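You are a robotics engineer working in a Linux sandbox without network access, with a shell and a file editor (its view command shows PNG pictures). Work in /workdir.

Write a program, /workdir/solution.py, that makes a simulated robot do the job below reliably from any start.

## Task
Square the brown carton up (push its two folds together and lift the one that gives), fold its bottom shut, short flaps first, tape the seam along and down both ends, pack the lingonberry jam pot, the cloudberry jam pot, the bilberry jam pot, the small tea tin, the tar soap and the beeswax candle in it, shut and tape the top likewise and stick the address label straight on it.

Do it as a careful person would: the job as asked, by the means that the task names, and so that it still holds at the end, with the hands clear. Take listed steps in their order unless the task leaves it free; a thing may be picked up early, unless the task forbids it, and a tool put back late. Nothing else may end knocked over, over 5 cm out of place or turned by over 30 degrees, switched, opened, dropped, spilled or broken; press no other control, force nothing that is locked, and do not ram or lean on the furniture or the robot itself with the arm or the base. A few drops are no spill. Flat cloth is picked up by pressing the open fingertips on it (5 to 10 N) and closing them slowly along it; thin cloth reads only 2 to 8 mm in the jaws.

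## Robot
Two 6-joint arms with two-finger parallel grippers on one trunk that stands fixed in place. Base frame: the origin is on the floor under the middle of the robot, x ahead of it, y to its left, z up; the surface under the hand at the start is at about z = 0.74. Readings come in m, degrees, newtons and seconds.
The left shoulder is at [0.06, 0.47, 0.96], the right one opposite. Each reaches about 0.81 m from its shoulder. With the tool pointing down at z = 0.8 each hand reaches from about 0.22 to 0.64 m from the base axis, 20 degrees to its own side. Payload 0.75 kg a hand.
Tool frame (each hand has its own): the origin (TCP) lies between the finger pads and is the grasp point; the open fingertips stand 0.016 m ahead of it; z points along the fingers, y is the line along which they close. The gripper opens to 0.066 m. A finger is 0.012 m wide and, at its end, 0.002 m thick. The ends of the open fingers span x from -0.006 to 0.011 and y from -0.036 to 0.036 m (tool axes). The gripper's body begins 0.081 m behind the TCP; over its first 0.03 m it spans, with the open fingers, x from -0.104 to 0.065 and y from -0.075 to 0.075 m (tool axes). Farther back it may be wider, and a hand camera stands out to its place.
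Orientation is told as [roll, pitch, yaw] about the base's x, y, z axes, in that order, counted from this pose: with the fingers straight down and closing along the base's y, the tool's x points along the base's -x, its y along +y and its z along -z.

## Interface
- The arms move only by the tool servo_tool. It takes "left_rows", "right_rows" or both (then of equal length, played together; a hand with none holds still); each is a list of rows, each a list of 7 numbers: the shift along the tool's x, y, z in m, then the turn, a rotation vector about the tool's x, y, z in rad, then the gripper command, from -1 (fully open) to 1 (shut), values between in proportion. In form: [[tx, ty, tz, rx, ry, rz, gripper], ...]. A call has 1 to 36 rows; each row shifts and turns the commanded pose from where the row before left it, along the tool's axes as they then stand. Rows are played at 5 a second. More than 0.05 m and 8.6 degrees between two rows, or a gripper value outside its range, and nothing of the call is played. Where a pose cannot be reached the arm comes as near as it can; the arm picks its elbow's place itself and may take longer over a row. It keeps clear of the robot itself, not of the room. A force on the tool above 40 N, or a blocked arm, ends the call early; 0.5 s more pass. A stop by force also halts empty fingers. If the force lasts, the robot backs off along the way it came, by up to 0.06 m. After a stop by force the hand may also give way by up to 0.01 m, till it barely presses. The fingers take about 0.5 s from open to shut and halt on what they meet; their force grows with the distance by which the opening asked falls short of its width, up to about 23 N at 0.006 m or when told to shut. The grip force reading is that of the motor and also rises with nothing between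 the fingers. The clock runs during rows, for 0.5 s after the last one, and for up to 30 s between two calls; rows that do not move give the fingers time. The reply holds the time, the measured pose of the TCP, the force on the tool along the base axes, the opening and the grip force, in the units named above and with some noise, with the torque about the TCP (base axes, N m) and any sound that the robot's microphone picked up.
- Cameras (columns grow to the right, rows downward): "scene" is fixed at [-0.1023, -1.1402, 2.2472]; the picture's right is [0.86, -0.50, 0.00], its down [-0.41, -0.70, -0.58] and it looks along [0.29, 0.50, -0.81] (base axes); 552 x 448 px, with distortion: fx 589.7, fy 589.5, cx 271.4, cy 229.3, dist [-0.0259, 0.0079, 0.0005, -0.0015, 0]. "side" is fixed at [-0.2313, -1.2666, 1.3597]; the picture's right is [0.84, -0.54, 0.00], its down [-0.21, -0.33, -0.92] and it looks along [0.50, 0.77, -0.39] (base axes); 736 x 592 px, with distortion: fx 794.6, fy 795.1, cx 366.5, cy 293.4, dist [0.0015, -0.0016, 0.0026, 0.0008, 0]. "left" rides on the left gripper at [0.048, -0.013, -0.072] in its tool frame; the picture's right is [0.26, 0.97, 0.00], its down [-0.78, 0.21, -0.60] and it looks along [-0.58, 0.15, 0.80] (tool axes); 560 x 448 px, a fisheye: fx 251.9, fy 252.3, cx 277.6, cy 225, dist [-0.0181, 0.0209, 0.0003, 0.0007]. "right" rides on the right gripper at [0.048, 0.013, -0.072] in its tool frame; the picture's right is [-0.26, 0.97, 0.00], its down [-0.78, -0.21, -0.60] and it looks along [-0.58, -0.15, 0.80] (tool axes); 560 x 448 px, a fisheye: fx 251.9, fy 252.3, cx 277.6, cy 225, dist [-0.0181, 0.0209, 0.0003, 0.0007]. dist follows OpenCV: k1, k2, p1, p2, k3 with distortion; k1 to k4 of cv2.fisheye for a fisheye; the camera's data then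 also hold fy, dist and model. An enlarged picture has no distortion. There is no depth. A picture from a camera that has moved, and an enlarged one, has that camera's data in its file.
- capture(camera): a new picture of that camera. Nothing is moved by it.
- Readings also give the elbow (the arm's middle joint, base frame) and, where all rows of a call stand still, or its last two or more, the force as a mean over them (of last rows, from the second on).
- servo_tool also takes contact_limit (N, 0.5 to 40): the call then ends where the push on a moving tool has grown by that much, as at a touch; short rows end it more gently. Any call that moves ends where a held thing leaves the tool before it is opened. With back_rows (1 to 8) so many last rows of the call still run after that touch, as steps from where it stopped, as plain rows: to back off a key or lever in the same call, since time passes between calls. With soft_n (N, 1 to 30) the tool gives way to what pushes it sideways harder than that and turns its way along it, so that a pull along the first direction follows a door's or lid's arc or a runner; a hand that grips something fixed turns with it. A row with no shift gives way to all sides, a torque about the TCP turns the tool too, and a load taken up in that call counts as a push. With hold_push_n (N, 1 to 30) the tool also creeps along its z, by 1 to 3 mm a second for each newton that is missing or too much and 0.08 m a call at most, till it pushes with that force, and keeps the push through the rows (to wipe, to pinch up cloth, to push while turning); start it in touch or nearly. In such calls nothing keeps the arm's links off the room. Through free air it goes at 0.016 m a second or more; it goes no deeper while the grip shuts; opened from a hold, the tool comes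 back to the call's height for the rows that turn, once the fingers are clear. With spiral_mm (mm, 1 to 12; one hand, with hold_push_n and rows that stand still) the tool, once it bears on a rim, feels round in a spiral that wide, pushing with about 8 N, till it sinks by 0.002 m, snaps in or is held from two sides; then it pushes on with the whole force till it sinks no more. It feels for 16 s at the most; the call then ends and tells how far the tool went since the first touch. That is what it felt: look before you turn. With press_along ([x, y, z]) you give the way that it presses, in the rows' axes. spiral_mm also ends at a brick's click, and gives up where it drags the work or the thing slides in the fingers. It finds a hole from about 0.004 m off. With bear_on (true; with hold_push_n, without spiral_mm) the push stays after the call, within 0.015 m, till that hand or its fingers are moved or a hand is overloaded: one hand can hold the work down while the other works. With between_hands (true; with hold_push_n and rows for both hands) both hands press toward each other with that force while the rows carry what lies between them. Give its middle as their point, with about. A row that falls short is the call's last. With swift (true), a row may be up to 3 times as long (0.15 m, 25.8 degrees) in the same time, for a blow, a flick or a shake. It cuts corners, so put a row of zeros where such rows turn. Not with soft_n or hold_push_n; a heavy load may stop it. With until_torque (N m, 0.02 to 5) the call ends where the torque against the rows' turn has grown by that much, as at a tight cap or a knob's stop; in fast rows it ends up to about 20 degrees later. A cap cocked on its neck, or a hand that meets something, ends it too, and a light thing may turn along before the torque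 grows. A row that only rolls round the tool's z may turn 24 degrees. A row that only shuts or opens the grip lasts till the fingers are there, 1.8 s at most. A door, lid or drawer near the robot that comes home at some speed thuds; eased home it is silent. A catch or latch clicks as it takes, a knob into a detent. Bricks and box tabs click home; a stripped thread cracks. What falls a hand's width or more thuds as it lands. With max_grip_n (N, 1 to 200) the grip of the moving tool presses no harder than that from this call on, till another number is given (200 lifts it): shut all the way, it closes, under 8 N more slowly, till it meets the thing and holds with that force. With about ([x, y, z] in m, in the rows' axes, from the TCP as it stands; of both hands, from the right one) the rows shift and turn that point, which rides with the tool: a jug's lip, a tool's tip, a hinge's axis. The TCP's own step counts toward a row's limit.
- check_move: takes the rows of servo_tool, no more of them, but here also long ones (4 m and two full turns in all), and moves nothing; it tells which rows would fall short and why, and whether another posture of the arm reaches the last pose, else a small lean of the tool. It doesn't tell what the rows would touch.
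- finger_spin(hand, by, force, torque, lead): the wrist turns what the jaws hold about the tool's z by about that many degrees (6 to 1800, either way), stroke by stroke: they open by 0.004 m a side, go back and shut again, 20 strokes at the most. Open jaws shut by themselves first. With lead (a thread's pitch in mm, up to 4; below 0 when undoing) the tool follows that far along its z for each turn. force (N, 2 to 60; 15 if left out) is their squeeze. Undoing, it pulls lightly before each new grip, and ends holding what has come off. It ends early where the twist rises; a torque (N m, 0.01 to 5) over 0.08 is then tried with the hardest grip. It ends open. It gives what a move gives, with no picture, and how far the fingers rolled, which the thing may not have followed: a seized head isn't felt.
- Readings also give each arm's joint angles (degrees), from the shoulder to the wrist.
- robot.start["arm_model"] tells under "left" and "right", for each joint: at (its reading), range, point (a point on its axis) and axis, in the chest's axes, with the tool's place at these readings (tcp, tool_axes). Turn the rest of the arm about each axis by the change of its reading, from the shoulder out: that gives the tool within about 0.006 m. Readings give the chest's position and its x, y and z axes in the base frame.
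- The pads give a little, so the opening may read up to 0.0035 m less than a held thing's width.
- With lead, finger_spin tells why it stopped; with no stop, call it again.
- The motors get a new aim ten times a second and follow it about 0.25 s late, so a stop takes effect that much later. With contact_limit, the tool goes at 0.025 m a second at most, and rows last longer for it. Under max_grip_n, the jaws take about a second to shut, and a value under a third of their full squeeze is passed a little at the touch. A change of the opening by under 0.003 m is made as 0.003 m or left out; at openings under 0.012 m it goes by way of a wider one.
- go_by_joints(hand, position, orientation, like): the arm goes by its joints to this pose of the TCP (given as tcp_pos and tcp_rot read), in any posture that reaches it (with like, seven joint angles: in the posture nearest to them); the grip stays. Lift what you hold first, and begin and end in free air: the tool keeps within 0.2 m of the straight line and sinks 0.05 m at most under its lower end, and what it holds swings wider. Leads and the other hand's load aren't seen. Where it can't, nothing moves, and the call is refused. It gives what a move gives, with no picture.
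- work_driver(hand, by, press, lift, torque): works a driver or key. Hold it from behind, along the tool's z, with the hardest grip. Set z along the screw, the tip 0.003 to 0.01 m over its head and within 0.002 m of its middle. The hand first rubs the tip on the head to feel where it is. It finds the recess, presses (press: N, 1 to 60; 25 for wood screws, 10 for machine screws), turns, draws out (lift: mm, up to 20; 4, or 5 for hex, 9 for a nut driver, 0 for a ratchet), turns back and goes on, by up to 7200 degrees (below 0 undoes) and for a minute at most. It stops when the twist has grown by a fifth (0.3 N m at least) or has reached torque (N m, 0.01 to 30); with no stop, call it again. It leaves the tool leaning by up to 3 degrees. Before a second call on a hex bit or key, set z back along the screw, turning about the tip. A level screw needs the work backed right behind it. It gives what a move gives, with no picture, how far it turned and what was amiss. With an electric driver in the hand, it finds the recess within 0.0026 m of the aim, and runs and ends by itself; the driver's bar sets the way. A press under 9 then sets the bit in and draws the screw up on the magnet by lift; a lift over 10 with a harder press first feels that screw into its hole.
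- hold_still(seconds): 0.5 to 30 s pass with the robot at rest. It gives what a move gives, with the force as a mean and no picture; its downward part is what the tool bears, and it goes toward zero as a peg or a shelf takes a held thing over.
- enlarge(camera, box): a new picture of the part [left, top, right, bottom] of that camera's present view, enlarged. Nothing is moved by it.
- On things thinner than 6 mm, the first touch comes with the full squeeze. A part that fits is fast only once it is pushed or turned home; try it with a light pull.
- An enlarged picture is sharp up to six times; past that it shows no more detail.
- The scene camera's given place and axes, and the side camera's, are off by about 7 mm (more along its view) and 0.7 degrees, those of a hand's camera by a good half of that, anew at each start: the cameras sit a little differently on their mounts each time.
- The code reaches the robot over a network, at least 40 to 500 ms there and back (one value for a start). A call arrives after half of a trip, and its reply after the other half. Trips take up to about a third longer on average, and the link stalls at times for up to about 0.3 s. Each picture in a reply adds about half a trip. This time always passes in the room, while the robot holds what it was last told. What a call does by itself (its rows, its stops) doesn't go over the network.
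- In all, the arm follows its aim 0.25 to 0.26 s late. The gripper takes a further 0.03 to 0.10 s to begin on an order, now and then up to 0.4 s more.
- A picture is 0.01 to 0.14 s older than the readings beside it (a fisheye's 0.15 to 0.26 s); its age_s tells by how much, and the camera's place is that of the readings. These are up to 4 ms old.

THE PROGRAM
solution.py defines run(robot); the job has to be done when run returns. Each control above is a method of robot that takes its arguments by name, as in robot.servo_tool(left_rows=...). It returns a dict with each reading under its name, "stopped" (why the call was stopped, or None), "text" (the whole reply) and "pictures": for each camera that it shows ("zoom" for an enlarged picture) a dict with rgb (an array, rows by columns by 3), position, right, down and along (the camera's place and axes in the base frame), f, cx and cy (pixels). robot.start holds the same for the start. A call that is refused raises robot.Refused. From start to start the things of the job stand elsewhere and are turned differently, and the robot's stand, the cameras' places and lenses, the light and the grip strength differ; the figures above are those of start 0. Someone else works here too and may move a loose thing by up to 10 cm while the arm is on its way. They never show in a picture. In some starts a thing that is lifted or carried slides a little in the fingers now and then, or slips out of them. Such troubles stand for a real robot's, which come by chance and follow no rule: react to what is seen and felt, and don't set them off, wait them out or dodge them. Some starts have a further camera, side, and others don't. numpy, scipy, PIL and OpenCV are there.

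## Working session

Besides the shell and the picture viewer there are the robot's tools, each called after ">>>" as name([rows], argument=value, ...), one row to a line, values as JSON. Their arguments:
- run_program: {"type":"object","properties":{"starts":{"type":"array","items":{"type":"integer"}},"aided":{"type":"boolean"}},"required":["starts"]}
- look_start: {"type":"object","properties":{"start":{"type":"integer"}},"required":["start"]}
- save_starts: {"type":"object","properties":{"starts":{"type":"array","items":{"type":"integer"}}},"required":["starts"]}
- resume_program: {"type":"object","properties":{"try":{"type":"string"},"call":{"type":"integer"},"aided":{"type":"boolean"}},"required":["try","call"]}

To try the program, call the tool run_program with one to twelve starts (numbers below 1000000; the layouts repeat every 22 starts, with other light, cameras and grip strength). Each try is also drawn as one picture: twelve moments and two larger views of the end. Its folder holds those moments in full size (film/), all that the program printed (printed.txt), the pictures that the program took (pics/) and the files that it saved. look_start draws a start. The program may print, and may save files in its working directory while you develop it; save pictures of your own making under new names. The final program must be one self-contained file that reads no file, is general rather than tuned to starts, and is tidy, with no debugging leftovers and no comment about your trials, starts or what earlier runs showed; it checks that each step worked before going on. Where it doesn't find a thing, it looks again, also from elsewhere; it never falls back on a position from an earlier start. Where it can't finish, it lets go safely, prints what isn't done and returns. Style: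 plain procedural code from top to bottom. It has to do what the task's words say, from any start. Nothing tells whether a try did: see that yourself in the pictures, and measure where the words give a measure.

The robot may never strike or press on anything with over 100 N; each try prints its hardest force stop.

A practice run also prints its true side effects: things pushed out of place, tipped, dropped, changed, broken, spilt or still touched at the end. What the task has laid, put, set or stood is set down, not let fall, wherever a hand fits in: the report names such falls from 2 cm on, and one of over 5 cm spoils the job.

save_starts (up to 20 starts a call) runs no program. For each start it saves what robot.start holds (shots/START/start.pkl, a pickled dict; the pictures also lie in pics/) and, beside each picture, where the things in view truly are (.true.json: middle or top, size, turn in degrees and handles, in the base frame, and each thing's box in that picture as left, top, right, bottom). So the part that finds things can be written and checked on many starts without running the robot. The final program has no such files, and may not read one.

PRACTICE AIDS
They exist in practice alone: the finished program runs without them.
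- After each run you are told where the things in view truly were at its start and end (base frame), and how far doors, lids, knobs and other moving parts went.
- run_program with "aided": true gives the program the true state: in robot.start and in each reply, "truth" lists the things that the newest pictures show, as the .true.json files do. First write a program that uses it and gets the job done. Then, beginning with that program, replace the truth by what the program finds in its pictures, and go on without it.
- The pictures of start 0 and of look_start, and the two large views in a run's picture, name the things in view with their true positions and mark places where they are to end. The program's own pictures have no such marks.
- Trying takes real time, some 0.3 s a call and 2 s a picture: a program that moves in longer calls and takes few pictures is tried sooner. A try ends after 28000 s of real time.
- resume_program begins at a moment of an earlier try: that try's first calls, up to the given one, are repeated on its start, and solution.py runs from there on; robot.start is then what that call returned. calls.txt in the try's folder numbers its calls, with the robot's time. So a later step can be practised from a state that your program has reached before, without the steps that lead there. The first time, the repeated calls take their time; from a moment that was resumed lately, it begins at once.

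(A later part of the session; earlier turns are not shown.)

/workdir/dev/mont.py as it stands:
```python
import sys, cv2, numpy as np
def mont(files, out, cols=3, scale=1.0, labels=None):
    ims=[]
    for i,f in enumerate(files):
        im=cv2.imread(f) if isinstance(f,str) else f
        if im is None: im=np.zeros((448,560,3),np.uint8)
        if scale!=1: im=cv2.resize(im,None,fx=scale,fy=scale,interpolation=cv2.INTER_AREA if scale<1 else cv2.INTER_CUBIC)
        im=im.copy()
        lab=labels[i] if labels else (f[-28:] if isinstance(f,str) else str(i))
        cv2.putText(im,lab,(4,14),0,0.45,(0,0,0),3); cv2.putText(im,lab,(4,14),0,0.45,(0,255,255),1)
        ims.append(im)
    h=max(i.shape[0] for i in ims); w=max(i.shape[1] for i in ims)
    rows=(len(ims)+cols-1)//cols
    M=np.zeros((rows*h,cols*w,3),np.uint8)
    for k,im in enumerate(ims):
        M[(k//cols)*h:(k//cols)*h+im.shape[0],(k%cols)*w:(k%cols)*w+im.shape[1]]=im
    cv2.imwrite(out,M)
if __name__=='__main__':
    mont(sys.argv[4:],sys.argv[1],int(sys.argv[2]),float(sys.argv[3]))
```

```bash
cd /workdir && cat src/a_motion.py
```

```text
"""Squares up a flat carton, seals its bottom, packs it, seals its top and labels it."""
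import math

import cv2
import numpy as np
from scipy.linalg import block_diag
from scipy.optimize import linear_sum_assignment
from scipy.spatial.transform import Rotation

X, Y, Z = np.eye(3)
HANDS = ('left', 'right')
OPEN, SHUT = -1.0, 1.0
TABLE = 0.74
STRAIGHT_DOWN = np.diag([-1.0, 1.0, -1.0])
SHOULDER = {'left': np.array([0.06, 0.47, 0.96]), 'right': np.array([0.06, -0.47, 0.96])}
UPPER_ARM, FOREARM, WRIST_TO_TCP = 0.3058, 0.3, 0.1997
JOINT_LOW = np.array([-175, -100, -5, -172, -100, -172])
JOINT_HIGH = np.array([175, 68, 160, 172, 122, 172])
JOINT_SIGN = {'left': np.array([-1, 1, 1, -1, 1, -1]), 'right': np.ones(6)}

S = {}  # the robot, its newest readings, what the hands were told and where things were seen


class GiveUp(Exception):
    """A step could not be done."""


# ---------------------------------------------------------------- geometry

def vec(*values):
    return np.array(values, float)


def unit(v):
    return v / np.linalg.norm(v)


def heading(az):
    return vec(math.cos(math.radians(az)), math.sin(math.radians(az)), 0)


def axes_of(az):
    return heading(az), heading(az + 90)


def sloping(direction, degrees):
    return math.cos(math.radians(degrees)) * direction + math.sin(math.radians(degrees)) * Z


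def azimuth(v):
    return float(np.degrees(np.arctan2(v[1], v[0])))


def wrap(angle, period=360):
    return (angle + period / 2) % period - period / 2


def spin(rotvec):
    return cv2.Rodrigues(np.asarray(rotvec, float))[0]


def rotvec_of(R):
    return cv2.Rodrigues(R)[0].ravel()


def turn(axis, degrees):
    return spin(axis * math.radians(degrees))


def pointing(az, pitch=90, roll=0):
    """Tool axes for fingers that point to az, pitch below level. Roll 0 has the hand's camera below them."""
    return turn(Z, az) @ turn(Y, pitch - 90) @ STRAIGHT_DOWN @ turn(Z, -roll)


def grip_for(gap):
    return float(np.clip(1 - gap / 0.033, OPEN, SHUT))


def raised(pose, by):
    return (pose[0] + by * Z, *pose[1:])


def between(a, b, steps):
    """The poses from a (left out) to b."""
    rv = rotvec_of(a[1].T @ b[1])
    return [(a[0] + (b[0] - a[0]) * k / steps, a[1] @ spin(rv * k / steps)) for k in range(1, steps + 1)]


def steps_for(a, b, length, degrees):
    angle = np.degrees(np.linalg.norm(rotvec_of(a[1].T @ b[1])))
    return max(1, int(np.ceil(max(np.linalg.norm(b[0] - a[0]) / length, angle / degrees) - 1e-6)))


# ---------------------------------------------------------------- the arms

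def postures(hand, p, R):
    """The wrist's distance from the shoulder and the two sets of joint angles that reach a pose."""
    x, y, z = (p - WRIST_TO_TCP * R[:, 2] - SHOULDER[hand]).tolist()
    reach = math.sqrt(x * x + y * y + z * z)
    m = min(max(reach, 0.05), UPPER_ARM + FOREARM - 1e-4)
    waist, rise = math.atan2(y, x), math.atan2(z, math.hypot(x, y))
    lift = rise + math.acos((UPPER_ARM ** 2 + m * m - FOREARM ** 2) / (2 * UPPER_ARM * m))
    slope = math.acos((FOREARM ** 2 + m * m - UPPER_ARM ** 2) / (2 * FOREARM * m)) - rise
    cw, sw, cs, ss = math.cos(waist), math.sin(waist), math.cos(slope), math.sin(slope)
    M = (np.array([[cw * cs, sw * cs, -ss], [-sw, cw, 0], [cw * ss, sw * ss, cs]]) @ R).tolist()
    bend, twist = math.atan2(math.hypot(M[1][2], M[2][2]), M[0][2]), math.atan2(M[1][2], -M[2][2])
    ct, st = math.cos(twist), math.sin(twist)
    roll = math.atan2(math.sin(bend) * M[0][1] + math.cos(bend) * (ct * M[2][1] - st * M[1][1]), ct * M[1][1] + st * M[2][1])
    waist, lift, slope, twist, bend, roll = map(math.degrees, (waist, lift, slope, twist, bend, roll))
    arm = [waist, 78.8 - lift, slope + 11.2 + lift]
    return reach, np.array([arm + [twist, bend, roll], arm + [wrap(twist + 180), -bend, wrap(roll + 180)]])


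def pose_of(hand, q):
    """The tool's pose at these joint angles."""
    lift = 78.8 - q[1]
    slope = q[2] - 11.2 - lift
    wrist = SHOULDER[hand] + UPPER_ARM * sloping(heading(q[0]), lift) + FOREARM * sloping(heading(q[0]), -slope)
    R = turn(Z, q[0]) @ turn(Y, slope) @ turn(X, q[3]) @ turn(Y, q[4]) @ turn(X, q[5]) @ np.c_[-Z, Y, X]
    return wrist + WRIST_TO_TCP * R[:, 2], R


def nearest_posture(hand, p, R, like):
    reach, options = postures(hand, p, R)
    changes = wrap(options - like)
    return reach, like + changes[np.abs(changes).sum(axis=1).argmin()]


def ease(reach, q):
    """How far a posture is from the joints' ends, full stretch and a straight wrist, in about degrees."""
    return min((0.6 - reach) * 500, np.minimum(q - JOINT_LOW, JOINT_HIGH - q).min(), abs(q[4]) - 9)


def in_reach(hand, pose, reach=0.585):
    """A pose, drawn toward the shoulder at its height as far as the arm's length asks."""
    x, y, z = pose[0] - WRIST_TO_TCP * pose[1][:, 2] - SHOULDER[hand]
    excess = max(0, 1 - math.sqrt(max(reach ** 2 - z * z, 0.01)) / math.hypot(x, y))
    return (pose[0] - excess * vec(x, y, 0), *pose[1:])


def ease_along(hand, q, ways):
    """The least ease on the path through ways, for an arm that starts in posture q."""
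    least = 90.0
    for a, b in zip([ways[0]] + list(ways), ways):
        for p, R in between(a, b, steps_for(a, b, 0.04, 10)):
            reach, q = nearest_posture(hand, p, R, q)
            least = min(least, ease(reach, q))
    return least


def best_posture(hand, ways):
    """The ease of a path and the posture to begin it in."""
    now = joints(hand)
    rated = [(ease_along(hand, q, ways), q) for q in postures(hand, *ways[0][:2])[1]]
    return max(rated, key=lambda r: min(r[0], 12) - 0.01 * np.abs(r[1] - now).max())


def call(name, **args):
    reply = getattr(S['robot'], name)(**args)
    if 'left_tcp_pos' in reply:
        S['now'] = reply
    S['heard'] += ' '.join(line for line in reply['text'].split('\n') if line.startswith('heard'))
    return reply


def joints(hand):
    return np.delete(np.array(S['now'][hand + '_joint angles'], float), 2) * JOINT_SIGN[hand]


def read_tool(hand):
    R = Rotation.from_euler('xyz', S['now'][hand + '_tcp_rot'], degrees=True).as_matrix()
    return np.array(S['now'][hand + '_tcp_pos'], float), R @ STRAIGHT_DOWN


def offset_pose(hand, pose, q, offsets):
    """Where a pose that rides on the hand gets to when the arm's joints and its foot are off by offsets."""
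    (p0, R0), (p1, R1) = pose_of(hand, q), pose_of(hand, q + offsets[:6])
    return p1 + R1 @ R0.T @ (pose[0] - p0) + offsets[6:9], R1 @ R0.T @ pose[1]


def tool(hand):
    """The tool's true pose, as far as the pictures have shown how the readings err."""
    return offset_pose(hand, read_tool(hand), joints(hand), S['offsets'][hand])


def as_read(hand, pose, q):
    """What the readings say when the tool truly is at a pose, in posture q."""
    return offset_pose(hand, pose, q, -S['offsets'][hand])


def gap(hand):
    return S['now'][hand + '_finger_gap']


def reset_aim(hand, aim, told):
    S['aim'][hand], S['told'][hand], S['bias'][hand] = aim, told, np.zeros(6)


def move(left=None, right=None, speed=0.15, rate=38, rest=1, **options):
    """Lead the hands through lists of (position, axes[, grip]). Tells whether they were not stopped."""
    ways = {h: w for h, w in zip(HANDS, (left, right)) if w}
    rows, q = {h: [] for h in ways}, {h: joints(h) for h in ways}
    for i in range(max(map(len, ways.values()))):
        goals = {}
        for h, w in ways.items():
            p, R, *grip = w[min(i, len(w) - 1)]
            for pose in between(S['aim'][h], (p, R), steps_for(S['aim'][h], (p, R), 0.04, 10)):
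                q[h] = nearest_posture(h, *pose, q[h])[1]
            S['aim'][h] = (p, R)
            S['grip'][h] = grip[0] if grip else S['grip'][h]
            p, R = as_read(h, (p, R), q[h])
            goals[h] = (p + S['bias'][h][:3], spin(S['bias'][h][3:]) @ R)
        steps = max(steps_for(S['told'][h], goals[h], speed / 5, rate / 5) for h in ways)
        for h in ways:
            for p, R in between(S['told'][h], goals[h], steps):
                p0, R0 = S['told'][h]
                rows[h].append([*map(float, R0.T @ (p - p0)), *map(float, rotvec_of(R0.T @ R)), S['grip'][h]])
                S['told'][h] = (p, R)
    for h in ways:
        rows[h] += [[0.0] * 6 + [S['grip'][h]]] * rest
    for i in range(0, max(map(len, rows.values())), 36):
        reply = call('servo_tool', **{h + '_rows': r[i:i + 36] for h, r in rows.items()}, **options)
        if reply['stopped'] or 'out of reach' in reply['text']:
            for h in ways:
                reset_aim(h, tool(h), read_tool(h))
            return False
    return True


def go(hand, *ways, **options):
    return move(**{hand: list(ways)}, **options)


def shift(hand, *offsets, **options):
    """Move the aim by offsets, each counted from where it is now."""
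    p, R = S['aim'][hand]
    return go(hand, *[(p + d, R) for d in offsets], **options)


def set_grip(hand, grip, rest=4):
    return go(hand, (*S['aim'][hand], grip), rest=rest)


def press_down(hand, push, offset, **options):
    """Move by an offset while the robot keeps a downward push. The aim follows as the tool creeps down."""
    p, R = S['aim'][hand]
    done = go(hand, (p + offset, R), hold_push_n=push, press_along=(R.T @ -Z).tolist(), **options)
    crept = tool(hand)[0][2] - S['aim'][hand][0][2]
    S['aim'][hand], S['told'][hand] = raised(S['aim'][hand], crept), raised(S['told'][hand], crept)
    return done


def let_up(hand, by=0.06):
    """Lift a hand that has pressed down. The robot aimed deeper than it was told, so the lag is taken anew."""
    if shift(hand, by * Z, speed=0.1):
        trim(hand, gain=1)


def trim(hand, free=None, gain=0.85):
    """The joints are soft: from now on, ask for as much more as the tool fell short, except along free."""
    (p, R), (q, Q) = S['aim'][hand], tool(hand)
    short = p - q
    if free is not None:
        short -= free * (short @ free)
    S['bias'][hand] = S['bias'][hand] + gain * np.r_[short, rotvec_of(R @ Q.T)]


def detour(hand, goal, q):
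    """By how much to rise first and to come down last, so that a move by the joints clears what stands on the table."""
    blocks, now, rated = obstacles(), S['aim'][hand], []
    wanted = min(0.05, room_for(now, blocks) - 0.008, room_for(goal, blocks) - 0.008)
    for up, down in ((0, 0), (0.06, 0), (0, 0.06), (0.06, 0.06), (0.12, 0), (0, 0.12), (0.12, 0.06), (0.06, 0.12), (0.12, 0.12), (0.2, 0.12), (0.12, 0.2)):
        ends = []
        for pose, like, by in ((now, joints(hand), up), (goal, q, down)):
            reach, options = postures(hand, *raised(pose, by)[:2])
            nearest = options[np.abs(options - like).sum(axis=1).argmin()]
            ends += [nearest] if by == 0 or ease(reach, nearest) > 0 else []
        if len(ends) == 2:
            room = min(room_for(pose_of(hand, ends[0] + s * (ends[1] - ends[0])), blocks) for s in np.linspace(0.05, 0.95, 15))
            rated.append((room, up, down))
            if room > wanted:
                break
    return max(rated)[1:]


def swing_to(hand, pose, q):
    """Go by the joints to a pose, in the posture nearest to q. Tells whether there was a way."""
    told = as_read(hand, pose, nearest_posture(hand, *pose, q)[1])
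    rpy = Rotation.from_matrix(told[1] @ STRAIGHT_DOWN).as_euler('xyz', degrees=True)
    try:
        call('go_by_joints', hand=hand, position=told[0].tolist(), orientation=rpy.tolist(),
             like=np.insert(q * JOINT_SIGN[hand], 2, 0).tolist())
    except S['robot'].Refused:
        return False
    reset_aim(hand, pose, told)
    return True


def travel(hand, *ways):
    """Go through free air to the first of ways, in the posture that suits all of them."""
    q = best_posture(hand, ways)[1]
    up, down = detour(hand, ways[0][:2], q) if 'goods' in S else (0, 0)
    if up:
        shift(hand, up * Z, rest=0)
    if len(ways[0]) > 2 and ways[0][2] != S['grip'][hand]:
        set_grip(hand, ways[0][2], rest=0)
    goal = raised(ways[0], down)[:2]
    if not swing_to(hand, goal, q):
        start, options = joints(hand), postures(hand, *goal)[1]
        end = options[np.abs(options - q).sum(axis=1).argmin()]
        for part in (start + s * (end - start) for s in (1 / 3, 2 / 3, 1)):
            part[4] = math.copysign(max(abs(part[4]), 8), part[4])
            if not swing_to(hand, pose_of(hand, part), part):
                raise GiveUp(f'the {hand} arm finds no way')
    if down:
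        go(hand, ways[0])


def begin(robot):
    S.update(robot=robot, now=robot.start, heard='', aim={}, told={}, bias={}, grip={h: OPEN for h in HANDS},
             offsets={h: np.zeros(15) for h in HANDS}, doubt=first_doubt(), tone=dict.fromkeys(HANDS, TABLE_TONE),
             flaps=dict(ALL_OPEN))
    for hand in HANDS:
        reset_aim(hand, tool(hand), read_tool(hand))
```

```bash
cd /workdir && cat > solution.py <<'E'
def run(robot):
    print(robot.start['text'][:900])
    r=robot.capture(camera='right')
    for t in r.get('truth',[]):
        if 'gun' in str(t): print(t)
    robot.capture(camera='scene')
    robot.capture(camera='left')
E
cat dev/aid.py | head -120
```

```text
# ================= development wrapper (not part of the final program)
import pickle, json, time, sys, traceback
DEV = {'n': 0, 'T': {}}
def log(*a):
    with open('log.txt', 'a') as f: print(*a, file=f)
_call = call
def call(name, **args):
    DEV['n'] += 1
    try: r = _call(name, **args)
    except Exception as e:
        log(f"[{DEV['n']}] {name} REFUSED", e); raise
    if r.get('truth'):
        DEV['last'] = {t['name'].replace('brown carton ', ''): dict(t, n=DEV['n']) for t in r['truth']}
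        if r.get('pictures'): DEV['T'].update(DEV['last'])
    for c, p in r.get('pictures', {}).items():
        f = f"p{DEV['n']:03d}_{DEV.get('stage')}_{args.get('camera')}"
        cv2.imwrite(f + '.png', p['rgb'][..., ::-1])
        d = {k: (v.tolist() if hasattr(v, 'tolist') else v) for k, v in p.items() if k != 'rgb'}
        d['S'] = {k: pickle.dumps(S[k]).hex() for k in ('offsets', 'box', 'flaps', 'crease', 'carton', 'goods', 'gun', 'label', 'wall angle', 'toppled', 'gun in hand', 'cant', 'doubt') if k in S}
        d['truth'] = r.get('truth'); d['now'] = {k: np.asarray(v).tolist() for k, v in S['now'].items() if k.startswith(HANDS)}
        json.dump(d, open(f + '.json', 'w'))
    extra = [l[:150] for l in r['text'].split('\n') if not l.startswith(('t:', 'left_', 'right_', 'chest', 'left joints allow', 'right joints allow', 'stops so far'))]
    if extra and name not in ('capture', 'enlarge'): log(f"[{DEV['n']}] !!", extra)
    return r
def show(h, tag=''):
    r = S['now']; p, R = tool(h); a = S['aim'][h]
    log(f"[{DEV['n']}] t{r['t']:.0f} {tag} {h[0]} p", p.round(3), 'e', ((p - a[0]) * 1000).round().astype(int), np.degrees(rotvec_of(R @ a[1].T)).round().astype(int), 'b', (S['bias'][h][:3] * 1000).round().astype(int),
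        'F', np.round(r[h + '_force']).astype(int), 'gap %.0f' % (gap(h) * 1000), 'j', joints(h).round().astype(int))
def where():
    return '/'.join(f'{f.name}:{f.lineno}' for f in traceback.extract_stack()[:-2] if f.name not in ('go', 'shift', 'set_grip', '<lambda>'))[-34:].split('/')[-1]
_move, _travel = move, travel
def move(left=None, right=None, **k):
    for h, w in zip(HANDS, (left, right)):
        if w:
            e = ease_along(h, joints(h), [S['aim'][h]] + list(w))
            if e < 0: log('   LOW EASE %.0f' % e, h, where())
    ok = _move(left, right, **k)
    for h, w in zip(HANDS, (left, right)):
        if w: show(h, where())
    return ok
def travel(h, *ways):
    e = best_posture(h, ways)[0]
    if e < 0: log('   LOW EASE (travel) %.0f' % e, h, where())
    _travel(h, *ways); show(h, 'T ' + where())
_detour = detour
def detour(*a):
    r = _detour(*a)
    if any(r): log('   detour', a[0], r)
    return r
def snap(P, size=0.4, cams=('side',)):
    for c in cams:
        if c not in DEV['cams']: c = 'scene'
        p = DEV['cams'][c]; d = np.asarray(P) - p['position']; z = d @ p['along']
        u = p['cx'] + p['f'] * (d @ p['right']) / z; v = p['cy'] + p['f'] * (d @ p['down']) / z; k = p['f'] * size / z / 2
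        W, H = (736, 592) if c == 'side' else (552, 448)
        u, v = np.clip(u, 20, W - 20), np.clip(v, 20, H - 20)
        call('enlarge', camera=c, box=[int(max(0, u - k * 1.2)), int(max(0, v - k)), int(min(W, u + k * 1.2)), int(min(H, v + k))])
    T = DEV.get('last', {}); b = T.get('brown carton', {})
    log('  @%d' % DEV['n'], ' '.join(''.join(w[0] for w in k.split()[:2]).replace('bw', 'K').replace('lw', 'L').replace('rw', 'R') + '=%.0f' % t['now'] for k, t in sorted(T.items()) if 'now' in t), b.get('centre'), b.get('yaw'), b.get('tilt'))
def run(robot):
    begin(robot)
    if RESUME:
        s, d = pickle.loads(RESUME); S.update(s); DEV.update(d)
        if DEV.pop('sync',0):
            S['now']=robot.start
            for h in HANDS: reset_aim(h,tool(h),read_tool(h)); S['grip'][h]=OPEN if gap(h)>0.06 else SHUT
    else:
        DEV['cams'] = {k: {a: b for a, b in v.items() if a != 'rgb'} for k, v in robot.start['pictures'].items()}
        DEV['T'] = {t['name'].replace('brown carton ', ''): t for t in robot.start.get('truth') or []}
    for name in STAGES:
        DEV['stage'] = name.split('(')[0]; log('==== ', name, DEV['n'], 't%.0f' % S['now']['t'], time.strftime('%H:%M:%S'))
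        try: eval(name if '(' in name else name + '()')
        except (GiveUp, robot.Refused) as e:
            log('GAVE UP', e); print('GAVE UP', name, e); break
        except Exception:
            log(traceback.format_exc()); print(traceback.format_exc()[-600:]); break
        s = {k: v for k, v in S.items() if k != 'robot'}; s['now'] = {k: v for k, v in s['now'].items() if k != 'pictures'}
        pickle.dump((s, DEV), open(f"state_{DEV['n']}.pk", 'wb'))
    if STAGES[-1] == 'stick_label' and 'goods' in S:
        try: let_go()
        except Exception: log(traceback.format_exc())
    log('==== end', DEV['n'], 't%.0f' % S['now']['t'], time.strftime('%H:%M:%S'))
```

>>> resume_program(try="125_start163", call=361, aided=true)

```text
start 163: the program ran to its end; ended at 626 s after 3 calls; force stops 0; side effects: parcel gun is still touched; picture: runs/126_start163/film.png
truly, at the start (base frame, m): brown carton middle [0.448, -0.206, 0.742], turned -69.0 degrees; lingonberry jam pot middle [0.614, -0.046, 0.771], turned -141.0 degrees; brown carton inside top [0.409, -0.222, 0.818], turned -69.0 degrees; cloudberry jam pot middle [0.404, 0.085, 0.771], turned 140.0 degrees; bilberry jam pot middle [0.515, 0.242, 0.771], turned -14.0 degrees; small tea tin middle [0.416, 0.276, 0.774], turned -126.0 degrees; tar soap middle [0.399, -0.024, 0.753], turned -167.0 degrees; beeswax candle middle [0.315, 0.12, 0.769], turned 53.0 degrees; address label middle [0.643, 0.073, 0.815], turned -79.0 degrees; brown carton left bottom flap middle [0.36, -0.208, 0.748], turned to 0.0 degrees (shut 90.0, open 0.0); brown carton left wall middle [0.437, -0.178, 0.748], turned to 2.0 degrees (shut 90.0, open 0.0); brown carton front bottom flap middle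 [0.367, -0.238, 0.742], turned to 0.0 degrees (shut 90.0, open 0.0); brown carton left top flap middle [0.514, -0.148, 0.748], turned to 0.0 degrees (shut 90.0, open 0.0); brown carton front top flap middle [0.528, -0.175, 0.742], turned to 0.0 degrees (shut 90.0, open 0.0); brown carton back bottom flap middle [0.422, -0.377, 0.751], turned to 0.0 degrees (shut 90.0, open 0.0); brown carton back wall middle [0.502, -0.346, 0.751], turned to 178.0 degrees (shut 90.0, open 0.0)
truly, at the end (base frame, m): lingonberry jam pot middle [0.636, -0.51, 0.771], turned 99.0 degrees; brown carton inside top [0.324, -0.125, 0.906], turned -179.0 degrees; cloudberry jam pot middle [0.447, -0.691, 0.771], turned 170.0 degrees; bilberry jam pot middle [0.515, 0.242, 0.771], turned -14.0 degrees; small tea tin middle [0.416, 0.276, 0.774], turned -126.0 degrees; tar soap middle [0.565, -0.721, 0.753], turned -111.0 degrees; beeswax candle middle [0.352, -0.665, 0.769], turned 53.0 degrees; address label middle [0.643, 0.073, 0.815], turned -79.0 degrees; red tape gun middle [0.302, -0.33, 1.116], turned 11.0 degrees; brown carton front bottom flap middle [0.323, -0.087, 0.912], turned to 90.3 degrees (shut 90.0, open 0.0); brown carton right bottom flap middle [0.252, -0.128, 0.908], turned to 90.0 degrees (shut 90.0, open 0.0); brown carton left bottom flap middle [0.389, -0.123, 0.908], turned to 90.0 degrees (shut 90.0, open 0.0); brown carton back bottom flap middle [0.318, -0.164, 0.912], turned to 90.2 degrees (shut 90.0, open 0.0); brown carton right wall middle [0.214, -0.127, 0.864], turned to 87.4 degrees (shut 90.0, open 0.0); brown carton left wall middle [0.427, -0.124, 0.864], turned to 87.4 degrees (shut 90.0, open 0.0); brown carton back wall middle [0.318, -0.202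, 0.864], turned to 92.6 degrees (shut 90.0, open 0.0)
truly, parts that move: brown carton left bottom flap turns from 90 (shut) to 0 (open) degrees: 0 at the start, 0 to 107.2 on the way, 90 at the end; brown carton left wall turns from 90 (shut) to 0 (open) degrees: 2 at the start, 2 to 100.5 on the way, 87.4 at the end; brown carton front bottom flap turns from 90 (shut) to 0 (open) degrees: 0 at the start, -1.8 to 90.3 on the way, 90.3 at the end; brown carton left top flap turns from 90 (shut) to 0 (open) degrees: 0 at the start, 0 to 0 on the way, -0 at the end; brown carton front top flap turns from 90 (shut) to 0 (open) degrees: 0 at the start, -0.3 to 0.7 on the way, 0.7 at the end; brown carton back bottom flap turns from 90 (shut) to 0 (open) degrees: 0 at the start, -5 to 90.3 on the way, 90.2 at the end; brown carton back wall turns from 90 (shut) to 0 (open) degrees: 178 at the start, 45 to 178 on the way, 92.6 at the end; brown carton right bottom flap turns from 90 (shut) to 0 (open) degrees: -0 at the start, -0 to 112 on the way, 90 at the end
t: 625.7
left_tcp_pos: [0.3128, -0.0193, 1.0661]
left_tcp_rot: [2.5, 67.4, 105.1]
left_force: [4.3, -6.9, -2.1]
left_ft_torque: [-0.03, -0.01, 0.21]
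left_finger_gap: 0.0
left_gripper_force: 26.0
left_joint angles: [55.4, 7.0, 0.0, 104.1, 81.8, 20.7, 90.9]
left_elbow: [0.1139, 0.3911, 1.2509]
right_tcp_pos: [0.2728, -0.3188, 1.1948]
right_tcp_rot: [-14.1, -45.2, 100.7]
right_force: [-4.3, 2.0, -11.0]
right_ft_torque: [-0.04, 0.0, -0.2]
right_finger_gap: 0.0224
right_gripper_force: 32.8
right_joint angles: [2.1, -30.0, 0.0, 104.2, 45.8, 93.0, -84.7]
right_elbow: [-0.0379, -0.474, 1.25]
right joints allow a turn about the tool's z of: [260.0, -90.0]
chest position: [0.0001, -0.0, 0.96]
chest axes: [[1.0, 0.0, 0.0], [0.0, 1.0, 0.0], [0.0, 0.0, 1.0]]
{'name': 'red tape gun', 'centre': [0.302, -0.33, 1.116], 'size': [0.307, 0.125, 0.058], 'yaw': 11.0, 'tilt': 91, 'foot_top_z': [0.955, 1.277], 'handles': [[0.272, -0.334, 1.206]]}
```

```bash
cd /workdir && ls runs/126_start163/pics | tail -6; python3 dev/mont.py /tmp/m.png 3 0.9 runs/125_start163/pics/267_right.png $(ls runs/126_start163/pics/*right.png | tail -1) $(ls runs/126_start163/pics/*scene.png | tail -1); grep -l "put_gun_back" runs/12[0-4]*/log.txt | wc -l; for f in runs/1[01][0-9]*/log.txt runs/12[0-4]*/log.txt; do n=$(grep -E "swing_gun.*gap (0|1|2|3|4) " $f | wc -l); m=$(grep -E "take_gun.*gap (0|1|2|3|4) " $f | wc -l); [ $n -gt 0 -o $m -gt 0 ] && echo $f $n $m; done
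```

```text
405_right.json
405_right.png
406_scene.json
406_scene.png
407_left.json
407_left.png
27
runs/100_start86/log.txt 0 1
runs/122_start129/log.txt 0 1
runs/123_start114/log.txt 2 0
```

View /tmp/m.png

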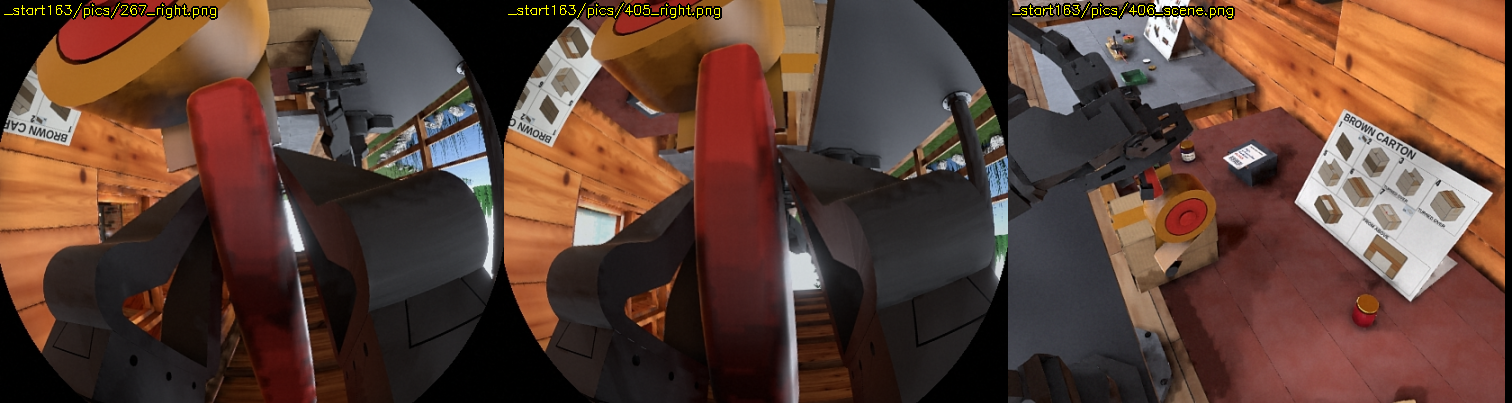

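```bash
cd /workdir; ls -d runs/*_start{9,31,53,75,97,119,141} 2>/dev/null | tail -5; cat src/b_zfind.py; grep -n -B3 -A12 "swing_gun.*gap [0-4] " runs/123_start114/log.txt | cut -c1-200 | head -40
```

```text
runs/102_start97
runs/115_start119
runs/121_start119
runs/122_start119
runs/123_start119
# ---------------------------------------------------------------- finding things

SURVEY = {  # x, y, azimuth and pitch of the hands for a first look round
    'left': ((0.34, 0.28, 0, 90), (0.42, 0.18, 0, 72), (0.3, 0.04, 0, 90), (0.44, 0.2, -90, 55), (0.4, 0.0, -70, 60)),
    'right': ((0.34, -0.8, 0, 90), (0.42, -0.62, 0, 72), (0.34, -0.5, 0, 90), (0.42, -0.45, -90, 65), (0.45, -0.38, 0, 55),
              (0.42, -0.27, 0, 72), (0.3, -0.17, 0, 90), (0.42, -0.25, 80, 55))}
LANDMARKS = {  # a height on the thing, its colour there and the azimuths to try
    'flat': (0.005, 'card', range(-150, 30, 5)), 'gun': (0.05, 'orange', range(-180, 180, 6)),
    'label': (0.075, 'white', range(-90, 90, 6)), 'sheet': (0.005, 'white', range(-20, 21, 4)),
    'tar soap': (0.026, 'card', range(-90, 90, 12)), 'beeswax candle': (0.05, 'yellow', [0])}
TABLE_SIZE = vec(0.7, 1.3)
FLAPS = ('right', 'far', 'left', 'near')
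ALL_OPEN, ALL_SHUT = dict.fromkeys(FLAPS, 0), dict.fromkeys(FLAPS, 90)


def grid(*axes):
    return np.stack(np.meshgrid(*axes, indexing='ij'), axis=-1).reshape(-1, len(axes)).astype(float)


def around(centre, radius, step):
    return vec(centre[0], centre[1], TABLE) + grid(*2 * [np.arange(-radius, radius + 1e-6, step)], [0])


def place_of(state):
    return vec(state[0], state[1], TABLE), float(state[2])


def spot(views, name, spots):
    """The best rating for a landmark among spots on the table, and its state."""
    height, colour, azimuths = LANDMARKS[name]
    near = sum(pixels(cv2.dilate(in_sight(view, colour), np.ones((13, 13))), project(view, spots + height * Z)) for view in views)
    if near.max() < 0.8:
        return 0, None
    return best_state(views, name, spots[near >= 0.8], azimuths)


def take_bearings(views):
    """Find the landmarks picture by picture, then let those seen more than once tell the arms' offsets."""
    spots, guesses, paired = grid(np.arange(0.22, 0.86, 0.008), np.arange(-1, 0.5, 0.008), [TABLE]), {}, []
    for name in ('flat', 'gun', 'label', 'beeswax candle'):
        sightings = []
        for view in views:
            rating, state = spot([view], name, spots)
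            if rating > 0.45:
                state, support = fit([view], {name: state})[name]
                sightings += [(rating * support, state, match(view, name, state, 1.5))] if support > 0.6 else []
        if sightings:
            guesses[name] = best = max(sightings, key=lambda s: s[0])[1]
            paired += [m for _, state, m in sightings if np.linalg.norm(state[:2] - best[:2]) < 0.07 and abs(state[2] - best[2]) < 20]
    found = fit(views, guesses, paired=paired, learn=True) if guesses else {}
    return {name: state for name, (state, support) in found.items() if support > 0.5}


def find_table(views):
    """The table's near right corner: where a top of its size covers the most of its colour."""
    xs, ys = np.arange(0.1, 1.1, 0.005), np.arange(-1.25, 0.65, 0.005)
    spots = grid(xs, ys, [TABLE])
    seen = sum(pixels(view['free'], project(view, spots)) for view in views)
    red = sum(pixels(in_sight(view, 'table'), project(view, spots)) for view in views)
    sums = cv2.integral((np.minimum(red / (seen + 0.2), 0.6) - 0.3 * np.minimum(seen, 1)).reshape(len(xs), -1))
    i, j = np.round(TABLE_SIZE / 0.005).astype(int)
    covered = sums[i:, j:] - sums[:-i, j:] - sums[i:, :-j] + sums[:-i, :-j]
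    if covered.max() < 0.03 * i * j:
        raise GiveUp('the table is not to be seen')
    return vec(xs[0], ys[0]) + 0.005 * (np.array(np.unravel_index(covered.argmax(), covered.shape)) - 0.5)


def table_spots(margin):
    return grid(*[np.arange(low + margin, low + size - margin, 0.005) for low, size in zip(S['table'], TABLE_SIZE)], [TABLE])


def side_colours(views, place):
    """How much of a can's side is seen in each good's colour."""
    shares, seen = np.zeros(len(GOODS)), 1
    for view in views:
        way = view['eye'] - vec(place[0], place[1], TABLE)
        heights = [h for h in np.arange(0.006, 0.05, 0.004) if (0.065 - h) * np.linalg.norm(way[:2]) > 0.006 * way[2]]
        if heights:
            side = np.concatenate([arc(vec(place[0], place[1], TABLE + h), 0.021, azimuth(way) - 60, azimuth(way) + 60, 7) for h in heights])
            uv = project(view, side)
            shares += [pixels(view[colour], uv) @ pixels(view['free'], uv) for _, _, colour in GOODS.values()]
            seen += (pixels(view['free'], uv) * (1 - pixels(view['white'], uv))).sum()
    return dict(zip(GOODS, shares / seen))


def lid_share(views, place):
    """How much of a can's top is bright and unlike the table, as all lids are."""
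    top, lid, seen = arc(place + (TABLE + 0.062) * Z, 0.012, 0, 315, 8), 0.5, 0.5
    for view in views:
        uv = project(view, top)
        lid += pixels(view['free'], uv) @ (1 - np.max([pixels(view[colour], uv) for colour in ('table', 'red', 'dark')], axis=0))
        seen += pixels(view['free'], uv).sum()
    return lid / seen


def spot_cans(views, names, spots, before):
    """Where the round goods of these names stand among spots, as far as they are seen. Most stand where they stood."""
    places, peaks = spots * (1, 1, 0), []
    rating = search(views, 'cloudberry jam pot', np.median(places, axis=0), places)
    while rating.max() > 0.2 and len(peaks) < 10:
        peaks.append((places[rating.argmax()], rating.max() * min(1, 1.3 * lid_share(views, places[rating.argmax()]))))
        rating[np.linalg.norm(places - peaks[-1][0], axis=1) < 0.045] = 0
    scores = np.zeros((len(names), len(peaks)))
    for j, (place, good) in enumerate(peaks):
        colours = side_colours(views, place)
        stayed = [name for name, (centre, _) in before.items() if np.linalg.norm((centre - place)[:2]) < 0.015]
        scores[:, j] = [good * (0.25 + colours[name] + 0.2 * (name in stayed)) for name in names]
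    return {names[i]: peaks[j][0] for i, j in zip(*linear_sum_assignment(-scores)) if scores[i, j] > 0.11}


def right_way_round(views, state):
    """The flat carton's state, or its half turn: the slits between the flaps lie 0.15 m from the first fold."""
    def brightness(s):
        (c, az), lows = place_of(s), []
        points = c + 0.009 * Z + grid(np.arange(0.037, 0.056, 0.002), [-0.1, -0.085, -0.07, 0.07, 0.085, 0.1]) @ axes_of(az)
        for view in views:
            uv = project(view, points).reshape(-1, 6, 2)
            lows += list(pixels(view['tint'], uv)[..., 2].min(axis=0)[pixels(view['free'], uv).min(axis=0) > 0.9])
        return np.mean(lows) if lows else 4.4

    return min(state, state + vec(*0.15 * heading(state[2])[:2], 180), key=brightness)


def shading(view, name, state):
    """How well the carton's faces cover the picture's card: their outsides are lit, the walls' insides dark."""
    faces, painted = [face for _, face in shape(name, state, view['eye'])], np.zeros(view['free'].shape, np.uint8)
    for k in np.argsort([-np.linalg.norm(face.mean(axis=0) - view['eye']) for face in faces]):
        corners, share = faces[k], np.linspace(0, 0.8, 5)[:, None, None]
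        outline = project(view, corners + share * (np.roll(corners, -1, axis=0) - corners)).transpose(1, 0, 2).reshape(-1, 2)
        outside = np.cross(corners[1] - corners[0], corners[3] - corners[0]) @ (view['eye'] - corners[0]) > 0
        cv2.fillPoly(painted, [outline.round().astype(np.int32)], 1 if outside else 2 if k % 3 == 1 else 3)
    card, dark = view['carton'] / 255, view['dark'] / 255
    likes = (2 * card - 1, 2 * np.maximum(card, dark) - 1, dark)
    return sum((like * view['free'])[painted == k + 1].sum() for k, like in enumerate(likes))


def evidence(views, name, state):
    """How much the pictures speak for a state. Creases and faces that are seen edge on tell nothing."""
    total = 0
    for view in views:
        m = match(view, name, state, 2)
        total += (m['weight'] - 0.42) @ (np.clip(m['breadth'] / 10 - 0.4, 0, 1) * (m['rim'] | m['loose']))
        total += shading(view, name, state) / 150 if name in ('carton', 'box') else 0
    return total


def locate(views, name, place, radius, swing, rest=()):
    """Search for a thing round a place and fit it from several starts. Gives its state and how well the pictures bear that out."""
    step = min(0.01, radius / 6)
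    rating, state = best_state(views, name, around(place[0], radius, step), place[1] + np.arange(-swing, swing + 1, 5), rest)
    starts = [best_state(views, name, around(state, 3 * step, step), [state[2] + turned], rest)[1] for turned in (-12, -6, 6, 12) if swing]
    fits = [(*found, evidence(views, name, found[0])) for found in (fit(views, {name: start})[name] for start in [state, *starts])]
    state, support, _ = max(fits, key=lambda f: f[2])
    return fit(views, {name: state}, (2, 1.5))[name][0], min(support, 2 * rating)


def spot_lying(views, name, centre, upright):
    """Look for a good on its side, in ever wider circles. Gives its state if that suits the pictures better than upright."""
    spots = table_spots(0.01)
    spots = spots[clearance(spots, obstacles(but=name)) > 0.012]
    for radius, every in ((0.05, 1), (0.13, 3), (0.3, 7)):
        near = spots[np.linalg.norm(spots - centre, axis=1) < radius][::every]
        rating, state = best_state(views, 'lying ' + name, near, range(0, 180, 12)) if len(near) else (0, None)
        if rating > 0.35:
            state, support = fit(views, {'lying ' + name: state})['lying ' + name]
            log('   toppled?', name, radius, rating, state, support)
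            if support > max(upright + 0.1, 0.6):
                return state
    return None


def read_goods(views, names, before):
    """Note where these goods are. Those that stood somewhere before may have fallen over. Tells which are not seen."""
    S['goods'], S['toppled'], states, spots = {}, set(), {}, table_spots(0.005)
    spots = spots[clearance(spots, obstacles()) > 0.012]
    rating, state = spot(views, SOAP, spots) if SOAP in names else (0, None)
    if rating > 0.3:
        states[SOAP], spots = state, spots[np.linalg.norm(spots[:, :2] - state[:2], axis=1) > 0.04]
    states.update(spot_cans(views, [name for name in names if name != SOAP], spots, before))
    found = fit(views, states) if states else {}
    log('   supports', {name[:6]: round(float(v[1]), 2) for name, v in found.items()})
    S['goods'] = {name: place_of(state) for name, (state, support) in found.items() if support > 0.5}
    for name in before:
        upright = found[name][1] if name in found else 0
        state = spot_lying(views, name, S['goods'].get(name, before[name])[0], upright) if upright < 0.75 else None
        if state is not None:
            S['goods'][name] = place_of(state)
            S['toppled'].add(name)
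    return [name for name in names if name not in S['goods']]


def read_survey(views):
    """Note what the pictures show of all things. Tells which are missing."""
    learn_casts(views)
    states = take_bearings(views)
    rating, sheet = spot(views, 'sheet', grid(np.arange(0.5, 0.9, 0.008), np.arange(-0.8, 0.1, 0.008), [TABLE]))
    states.update({'sheet': sheet} if rating > 0.3 else {})
    missing = [name for name in ('flat', 'gun', 'label', 'sheet') if name not in states]
    if missing:
        return missing
    S.update({name: place_of(states[name]) for name in ('gun', 'label', 'sheet')})
    S['carton'], S['wall angle'], S['table'] = place_of(right_way_round(views, states['flat'])), 2, find_table(views)
    missing = read_goods(views, list(GOODS), {})
    states.update({name: vec(*centre[:2], az) for name, (centre, az) in S['goods'].items()}, flat=vec(*S['carton'][0][:2], S['carton'][1]))
    found = {name: place_of(state) for name, (state, _) in fit(views, states, learn=True).items()}
    S.update({name: found[name] for name in ('gun', 'label', 'sheet')}, carton=found['flat'], goods={name: found[name] for name in S['goods']})
    return missing


def look_round(read):
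    """Take pictures all over the table, and more from elsewhere as long as read finds something missing in them."""
    views = []
    for aside in (0 * Z, vec(0.03, 0.07, 0), vec(-0.03, -0.07, 0.02)):
        for hand, other in (HANDS, HANDS[::-1]):
            park(other)
            for x, y, az, pitch in SURVEY[hand]:
                travel(hand, in_reach(hand, (vec(x, y, 1.05) + aside, pointing(az, pitch), OPEN)))
                views.append(look(hand))
        park('right')
        missing = read(views)
        if not missing:
            return
    raise GiveUp('not found: ' + ', '.join(missing))


def survey():
    look_round(read_survey)
    choose_places()


def find_goods():
    before = dict(S['goods'])

    def read(views):
        missing = read_goods(views, list(before), before)
        for centre, _ in map(before.get, missing):
            hand = 'left' if centre[1] > 0 else 'right'
            views.append(look_at(hand, centre, azimuth(centre - SHOULDER[hand]), 70, 0.27))
            park(hand)
        return missing and read_goods(views, list(before), before)

    look_round(read)


def find_good(hand, name):
    """Look at a good from where the hand is. Tells whether it is about where it was."""
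    (centre, az), model = S['goods'][name], 'lying ' * (name in S['toppled']) + name
    if name in CANS and model != name:  # its shiny end mirrors the table, so a search would slip along it
        state, support = fit([look(hand)], {model: vec(*centre[:2], az)}, (5, 3, 2, 1.5))[model]
    else:
        state, support = locate([look(hand)], model, (centre, az), 0.02, 15 * (name == SOAP))
    seen = support > 0.5 and np.linalg.norm(state[:2] - centre[:2]) < 0.025
    log('   good', name, state, round(support, 2))
    S['goods'][name] = place_of(state) if seen else S['goods'][name]
    return seen


def look_at(hand, target, az, pitch, distance):
    """A picture from about that way: from the nearest one that the arm takes with ease."""
    turns = [pointing(az + aside, pitch + steeper) for aside in (0, -15, 15, -30, 30) for steeper in (0, 10, -8)]
    turns += [pointing(azimuth(target - SHOULDER[hand]), flatter) for flatter in (70, 60, 50, 40)]
    travel(hand, max(((target - distance * R[:, 2], R, OPEN) for R in turns), key=lambda pose: min(best_posture(hand, [pose])[0], 3)))
    return look(hand)


def find_near(hand, name, place, middle, views):
    """Make a thing out round its last place in these views, else with more of them from above."""
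    for az, pitch in ((0, 90), (60, 65), (-60, 65), (None, None)):
        state, support = locate(views, name, place, 0.13, 180 if name == 'gun' else 35) if views else (None, 0)
        log('  ', name, state, round(support, 2))
        if support > 0.6:
            return place_of(state)
        if az is not None:
            views.append(look_at(hand, middle - 0.02 * X, az, pitch, 0.29))
    raise GiveUp(f'lost sight of the {name}')


def find_carton():
    O, az = S['carton']
    S['carton'] = find_near('right', 'flat', (O, az), O + 0.075 * heading(az), [])


def still_there(hand, name):
    """Look for the gun or the label, first from where the hand is. Tells whether it can go on from there."""
    before, start, views = S[name], S['aim'][hand], [look(hand)]
    state, support = locate(views, name, before, 0.015, 5)
    log('  ', name, state, round(support, 2))
    S[name] = place_of(state) if support > 0.7 else find_near(hand, name, before, before[0] + 0.03 * Z, views)
    return S['aim'][hand] is start and np.linalg.norm(S[name][0] - before[0]) < 0.02 and abs(S[name][1] - before[1]) < 6


def scan_angle(views, name, state, index, angles):
    """The state with that angle at index whose edges the pictures bear out best."""
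    states = (np.r_[state[:index], angle, state[index + 1:]] for angle in angles)
    return max(states, key=lambda s: evidence(views, name, s))


def find_tube():
    """Look into the lying carton's end, for its place and the angle of its side walls."""
    (O, az), views = S['carton'], []
    for aside, ahead, radius in ((125, 0.05, 0.08), (70, 0.05, 0.08), (125, -0.1, 0.25), (90, 0.15, 0.25)):
        views.append(look_at('right', O + ahead * heading(az) + 0.02 * Z, az + aside, 55, 0.35))
        found = [locate(views[-2:], 'carton', (O, az), radius, 15, [angle]) for angle in (4, 13, 30, 50, 70, 90, 110)]
        state = max(found, key=lambda f: f[1])[0]
        state = scan_angle(views, 'carton', state, 3, np.arange(max(3, state[3] - 20), state[3] + 20, 2))
        state, support = fit(views, {'carton': state}, (3, 2, 1.5))['carton']
        log('   tube', state, round(support, 2))
        if support > 0.55:
            S['carton'], S['wall angle'] = place_of(state), state[3]
            return
    raise GiveUp('lost sight of the carton')


def fit_box(views, start, widths=(7, 5, 3.5, 2.5, 2, 1.5)):
    """The box's state, the share of its outline that the pictures bear out, and the evidence for it."""
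    state, support = fit(views, {'box': start}, widths)['box']
    return state, support, evidence(views, 'box', state)


def read_flaps(views, state):
    shut = min(S['flaps'].values()) >= 90
    for _ in range(2):
        for k in (0, 2) if shut else (0, 2, 1, 3):
            state = scan_angle(views, 'box', state, 4 + k, [*range(30, 61, 6), 90] if shut else range(-18, 103, 6))
        state, *ratings = fit_box(views, state, (3, 2, 1.5))
    return state, *ratings


def read_box(views, radius):
    """The table's wooden rim can pass for card, so the box is also fitted from its last place, and from round a weak fit."""
    (c, az), angles = S['box'], [90, *(S['flaps'][k] for k in FLAPS)]
    found = [read_flaps(views, locate(views, 'box', S['box'], radius, 15, angles)[0]),
             read_flaps(views, fit_box(views, vec(*c[:2], az, *angles))[0])]
    state, support, _ = max(found, key=lambda f: f[2])
    if support < 0.8:
        fits = [fit_box(views, vec(*p[:2], state[2], *angles)) for p in arc(vec(*state[:2], 0), 0.022, 0, 315, 8)]
        found.append(read_flaps(views, max(fits, key=lambda f: f[1] * f[2])[0]))
    return max(found, key=lambda f: f[2])[:2]


def find_box(hands=HANDS, radius=0.12, **flaps):
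    """Look at the box and its upper flaps, which should now have these angles. A busy hand looks from where it is."""
    S['flaps'].update(flaps)
    (c, az), views = S['box'], []
    middle = c + (S['crease'] + FLAP * (S['flaps']['right'] < 45)) / 2 * Z
    for aside in (45, 85):
        views += [look_at(hand, middle, az + side * aside, pitch, 0.34) if hand in hands else look(hand)
                  for hand, side, pitch in zip(HANDS, (-1, 1), (52, 60))]
        if 'left' in hands:
            park('left')
        state, support = read_box(views, radius)
        log('   box', state, round(support, 2))
        if support > 0.55:
            S['box'], S['flaps'] = place_of(state), dict(zip(FLAPS, state[4:]))
            return
    raise GiveUp('the box is not seen to stand')
448-[376] t749 tape_seam:2226 l p [ 0.368 -0.025  1.063] e [ 3 -5 13] [-1 -1  0] b [  0   0 169] F [ 9 -9 -3] gap 0 j [-47  18  89 -70  40 -94]
449-[377] t752 tape_seam:2227 r p [ 0.289 -0.315  1.185] e [ 2 -1 -3] [-3 -2 -1] b [ 0  1 15] F [ -4   1 -10] gap 23 j [  8 -31 105  38  84 -77]
450-[378] !! ['heard: thud', 'stopped in row 6 (right hand): the held thing left the tool; the commanded pose is now the measured one']
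451:[378] t754 swing_gun:1992 r p [ 0.32  -0.355  1.164] e [0 0 0] [0 0 0] b [0 0 0] F [-3  0 -3] gap 0 j [  2 -30 107  33  81 -57]
452:[380] t764 swing_gun:1992 r p [ 0.432 -0.62   0.979] e [-1  4 -2] [1 0 0] b [0 0 0] F [-8  4 -2] gap 0 j [-27   3 103  11  63 140]
453-[381] t767 put_gun_back:2000 r p [ 0.436 -0.622  0.845] e [3 3 4] [0 0 0] b [0 0 0] F [ 2 -1  4] gap 0 j [-27  15 115  16  38 132]
454-[382] t770 put_gun_back:2002 r p [ 0.436 -0.624  0.775] e [3 1 4] [0 0 0] b [-2 -2  0] F [ 2 -2  5] gap 0 j [-27  25 117  20  28 127]
455-[383] t772 put_gun_back:2003 r p [ 0.436 -0.624  0.774] e [2 1 3] [0 0 0] b [-2 -2  0] F [-1  1  0] gap 66 j [-27  25 117  20  27 127]
456-[384] t774 lift_off:1437 r p [ 0.429 -0.621  0.911] e [ -4   4 -10] [1 2 0] b [-2 -2  0] F [ 2  0 -7] gap 66 j [-27   8 110  12  52 138]
457-   detour left (0.06, 0)
458-[385] t776 travel:304 l p [ 0.37  -0.028  1.108] e [ 6 -7 -1] [0 1 0] b [  0   0 169] F [ 1 -1 -5] gap 0 j [ -47   16   81  -60   43 -109]
459-[386] t778 travel:306 l p [ 0.37  -0.028  1.109] e [ 6 -7  0] [0 0 0] b [  0   0 169] F [-2  2 -1] gap 66 j [ -47   16   81  -60   44 -109]
460-[387] t780 T look_at:905 l p [0.241 0.036 1.081] e [  2  -3 -13] [1 1 0] b [0 0 0] F [  4 -10   1] gap 66 j [-73   0  94  16  52 -26]
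461-[389] t783 T look_at:905 r p [ 0.229 -0.229  1.116] e [ 1  2 -4] [-1  1  0] b [0 0 0] F [4 5 4] gap 66 j [ 63 -29 112 -12  72  26]
462-[391] t786 T park:1141 l p [0.362 0.32  1.052] e [ 2  0 -8] [1 1 0] b [0 0 0] F [ 7 -4  1] gap 66 j [-27  -4  96   2  88 -29]
463-   box [ 0.364 -0.129 -8.555 88.435 89.407 83.772 65.344 80.907] 0.88
464-  ERR find_box +1,+2,-0.6 tilt 90 f84/90 n81/90 l65/90 r89/90 at [ 0.364 -0.129] -9 cpu 2
```

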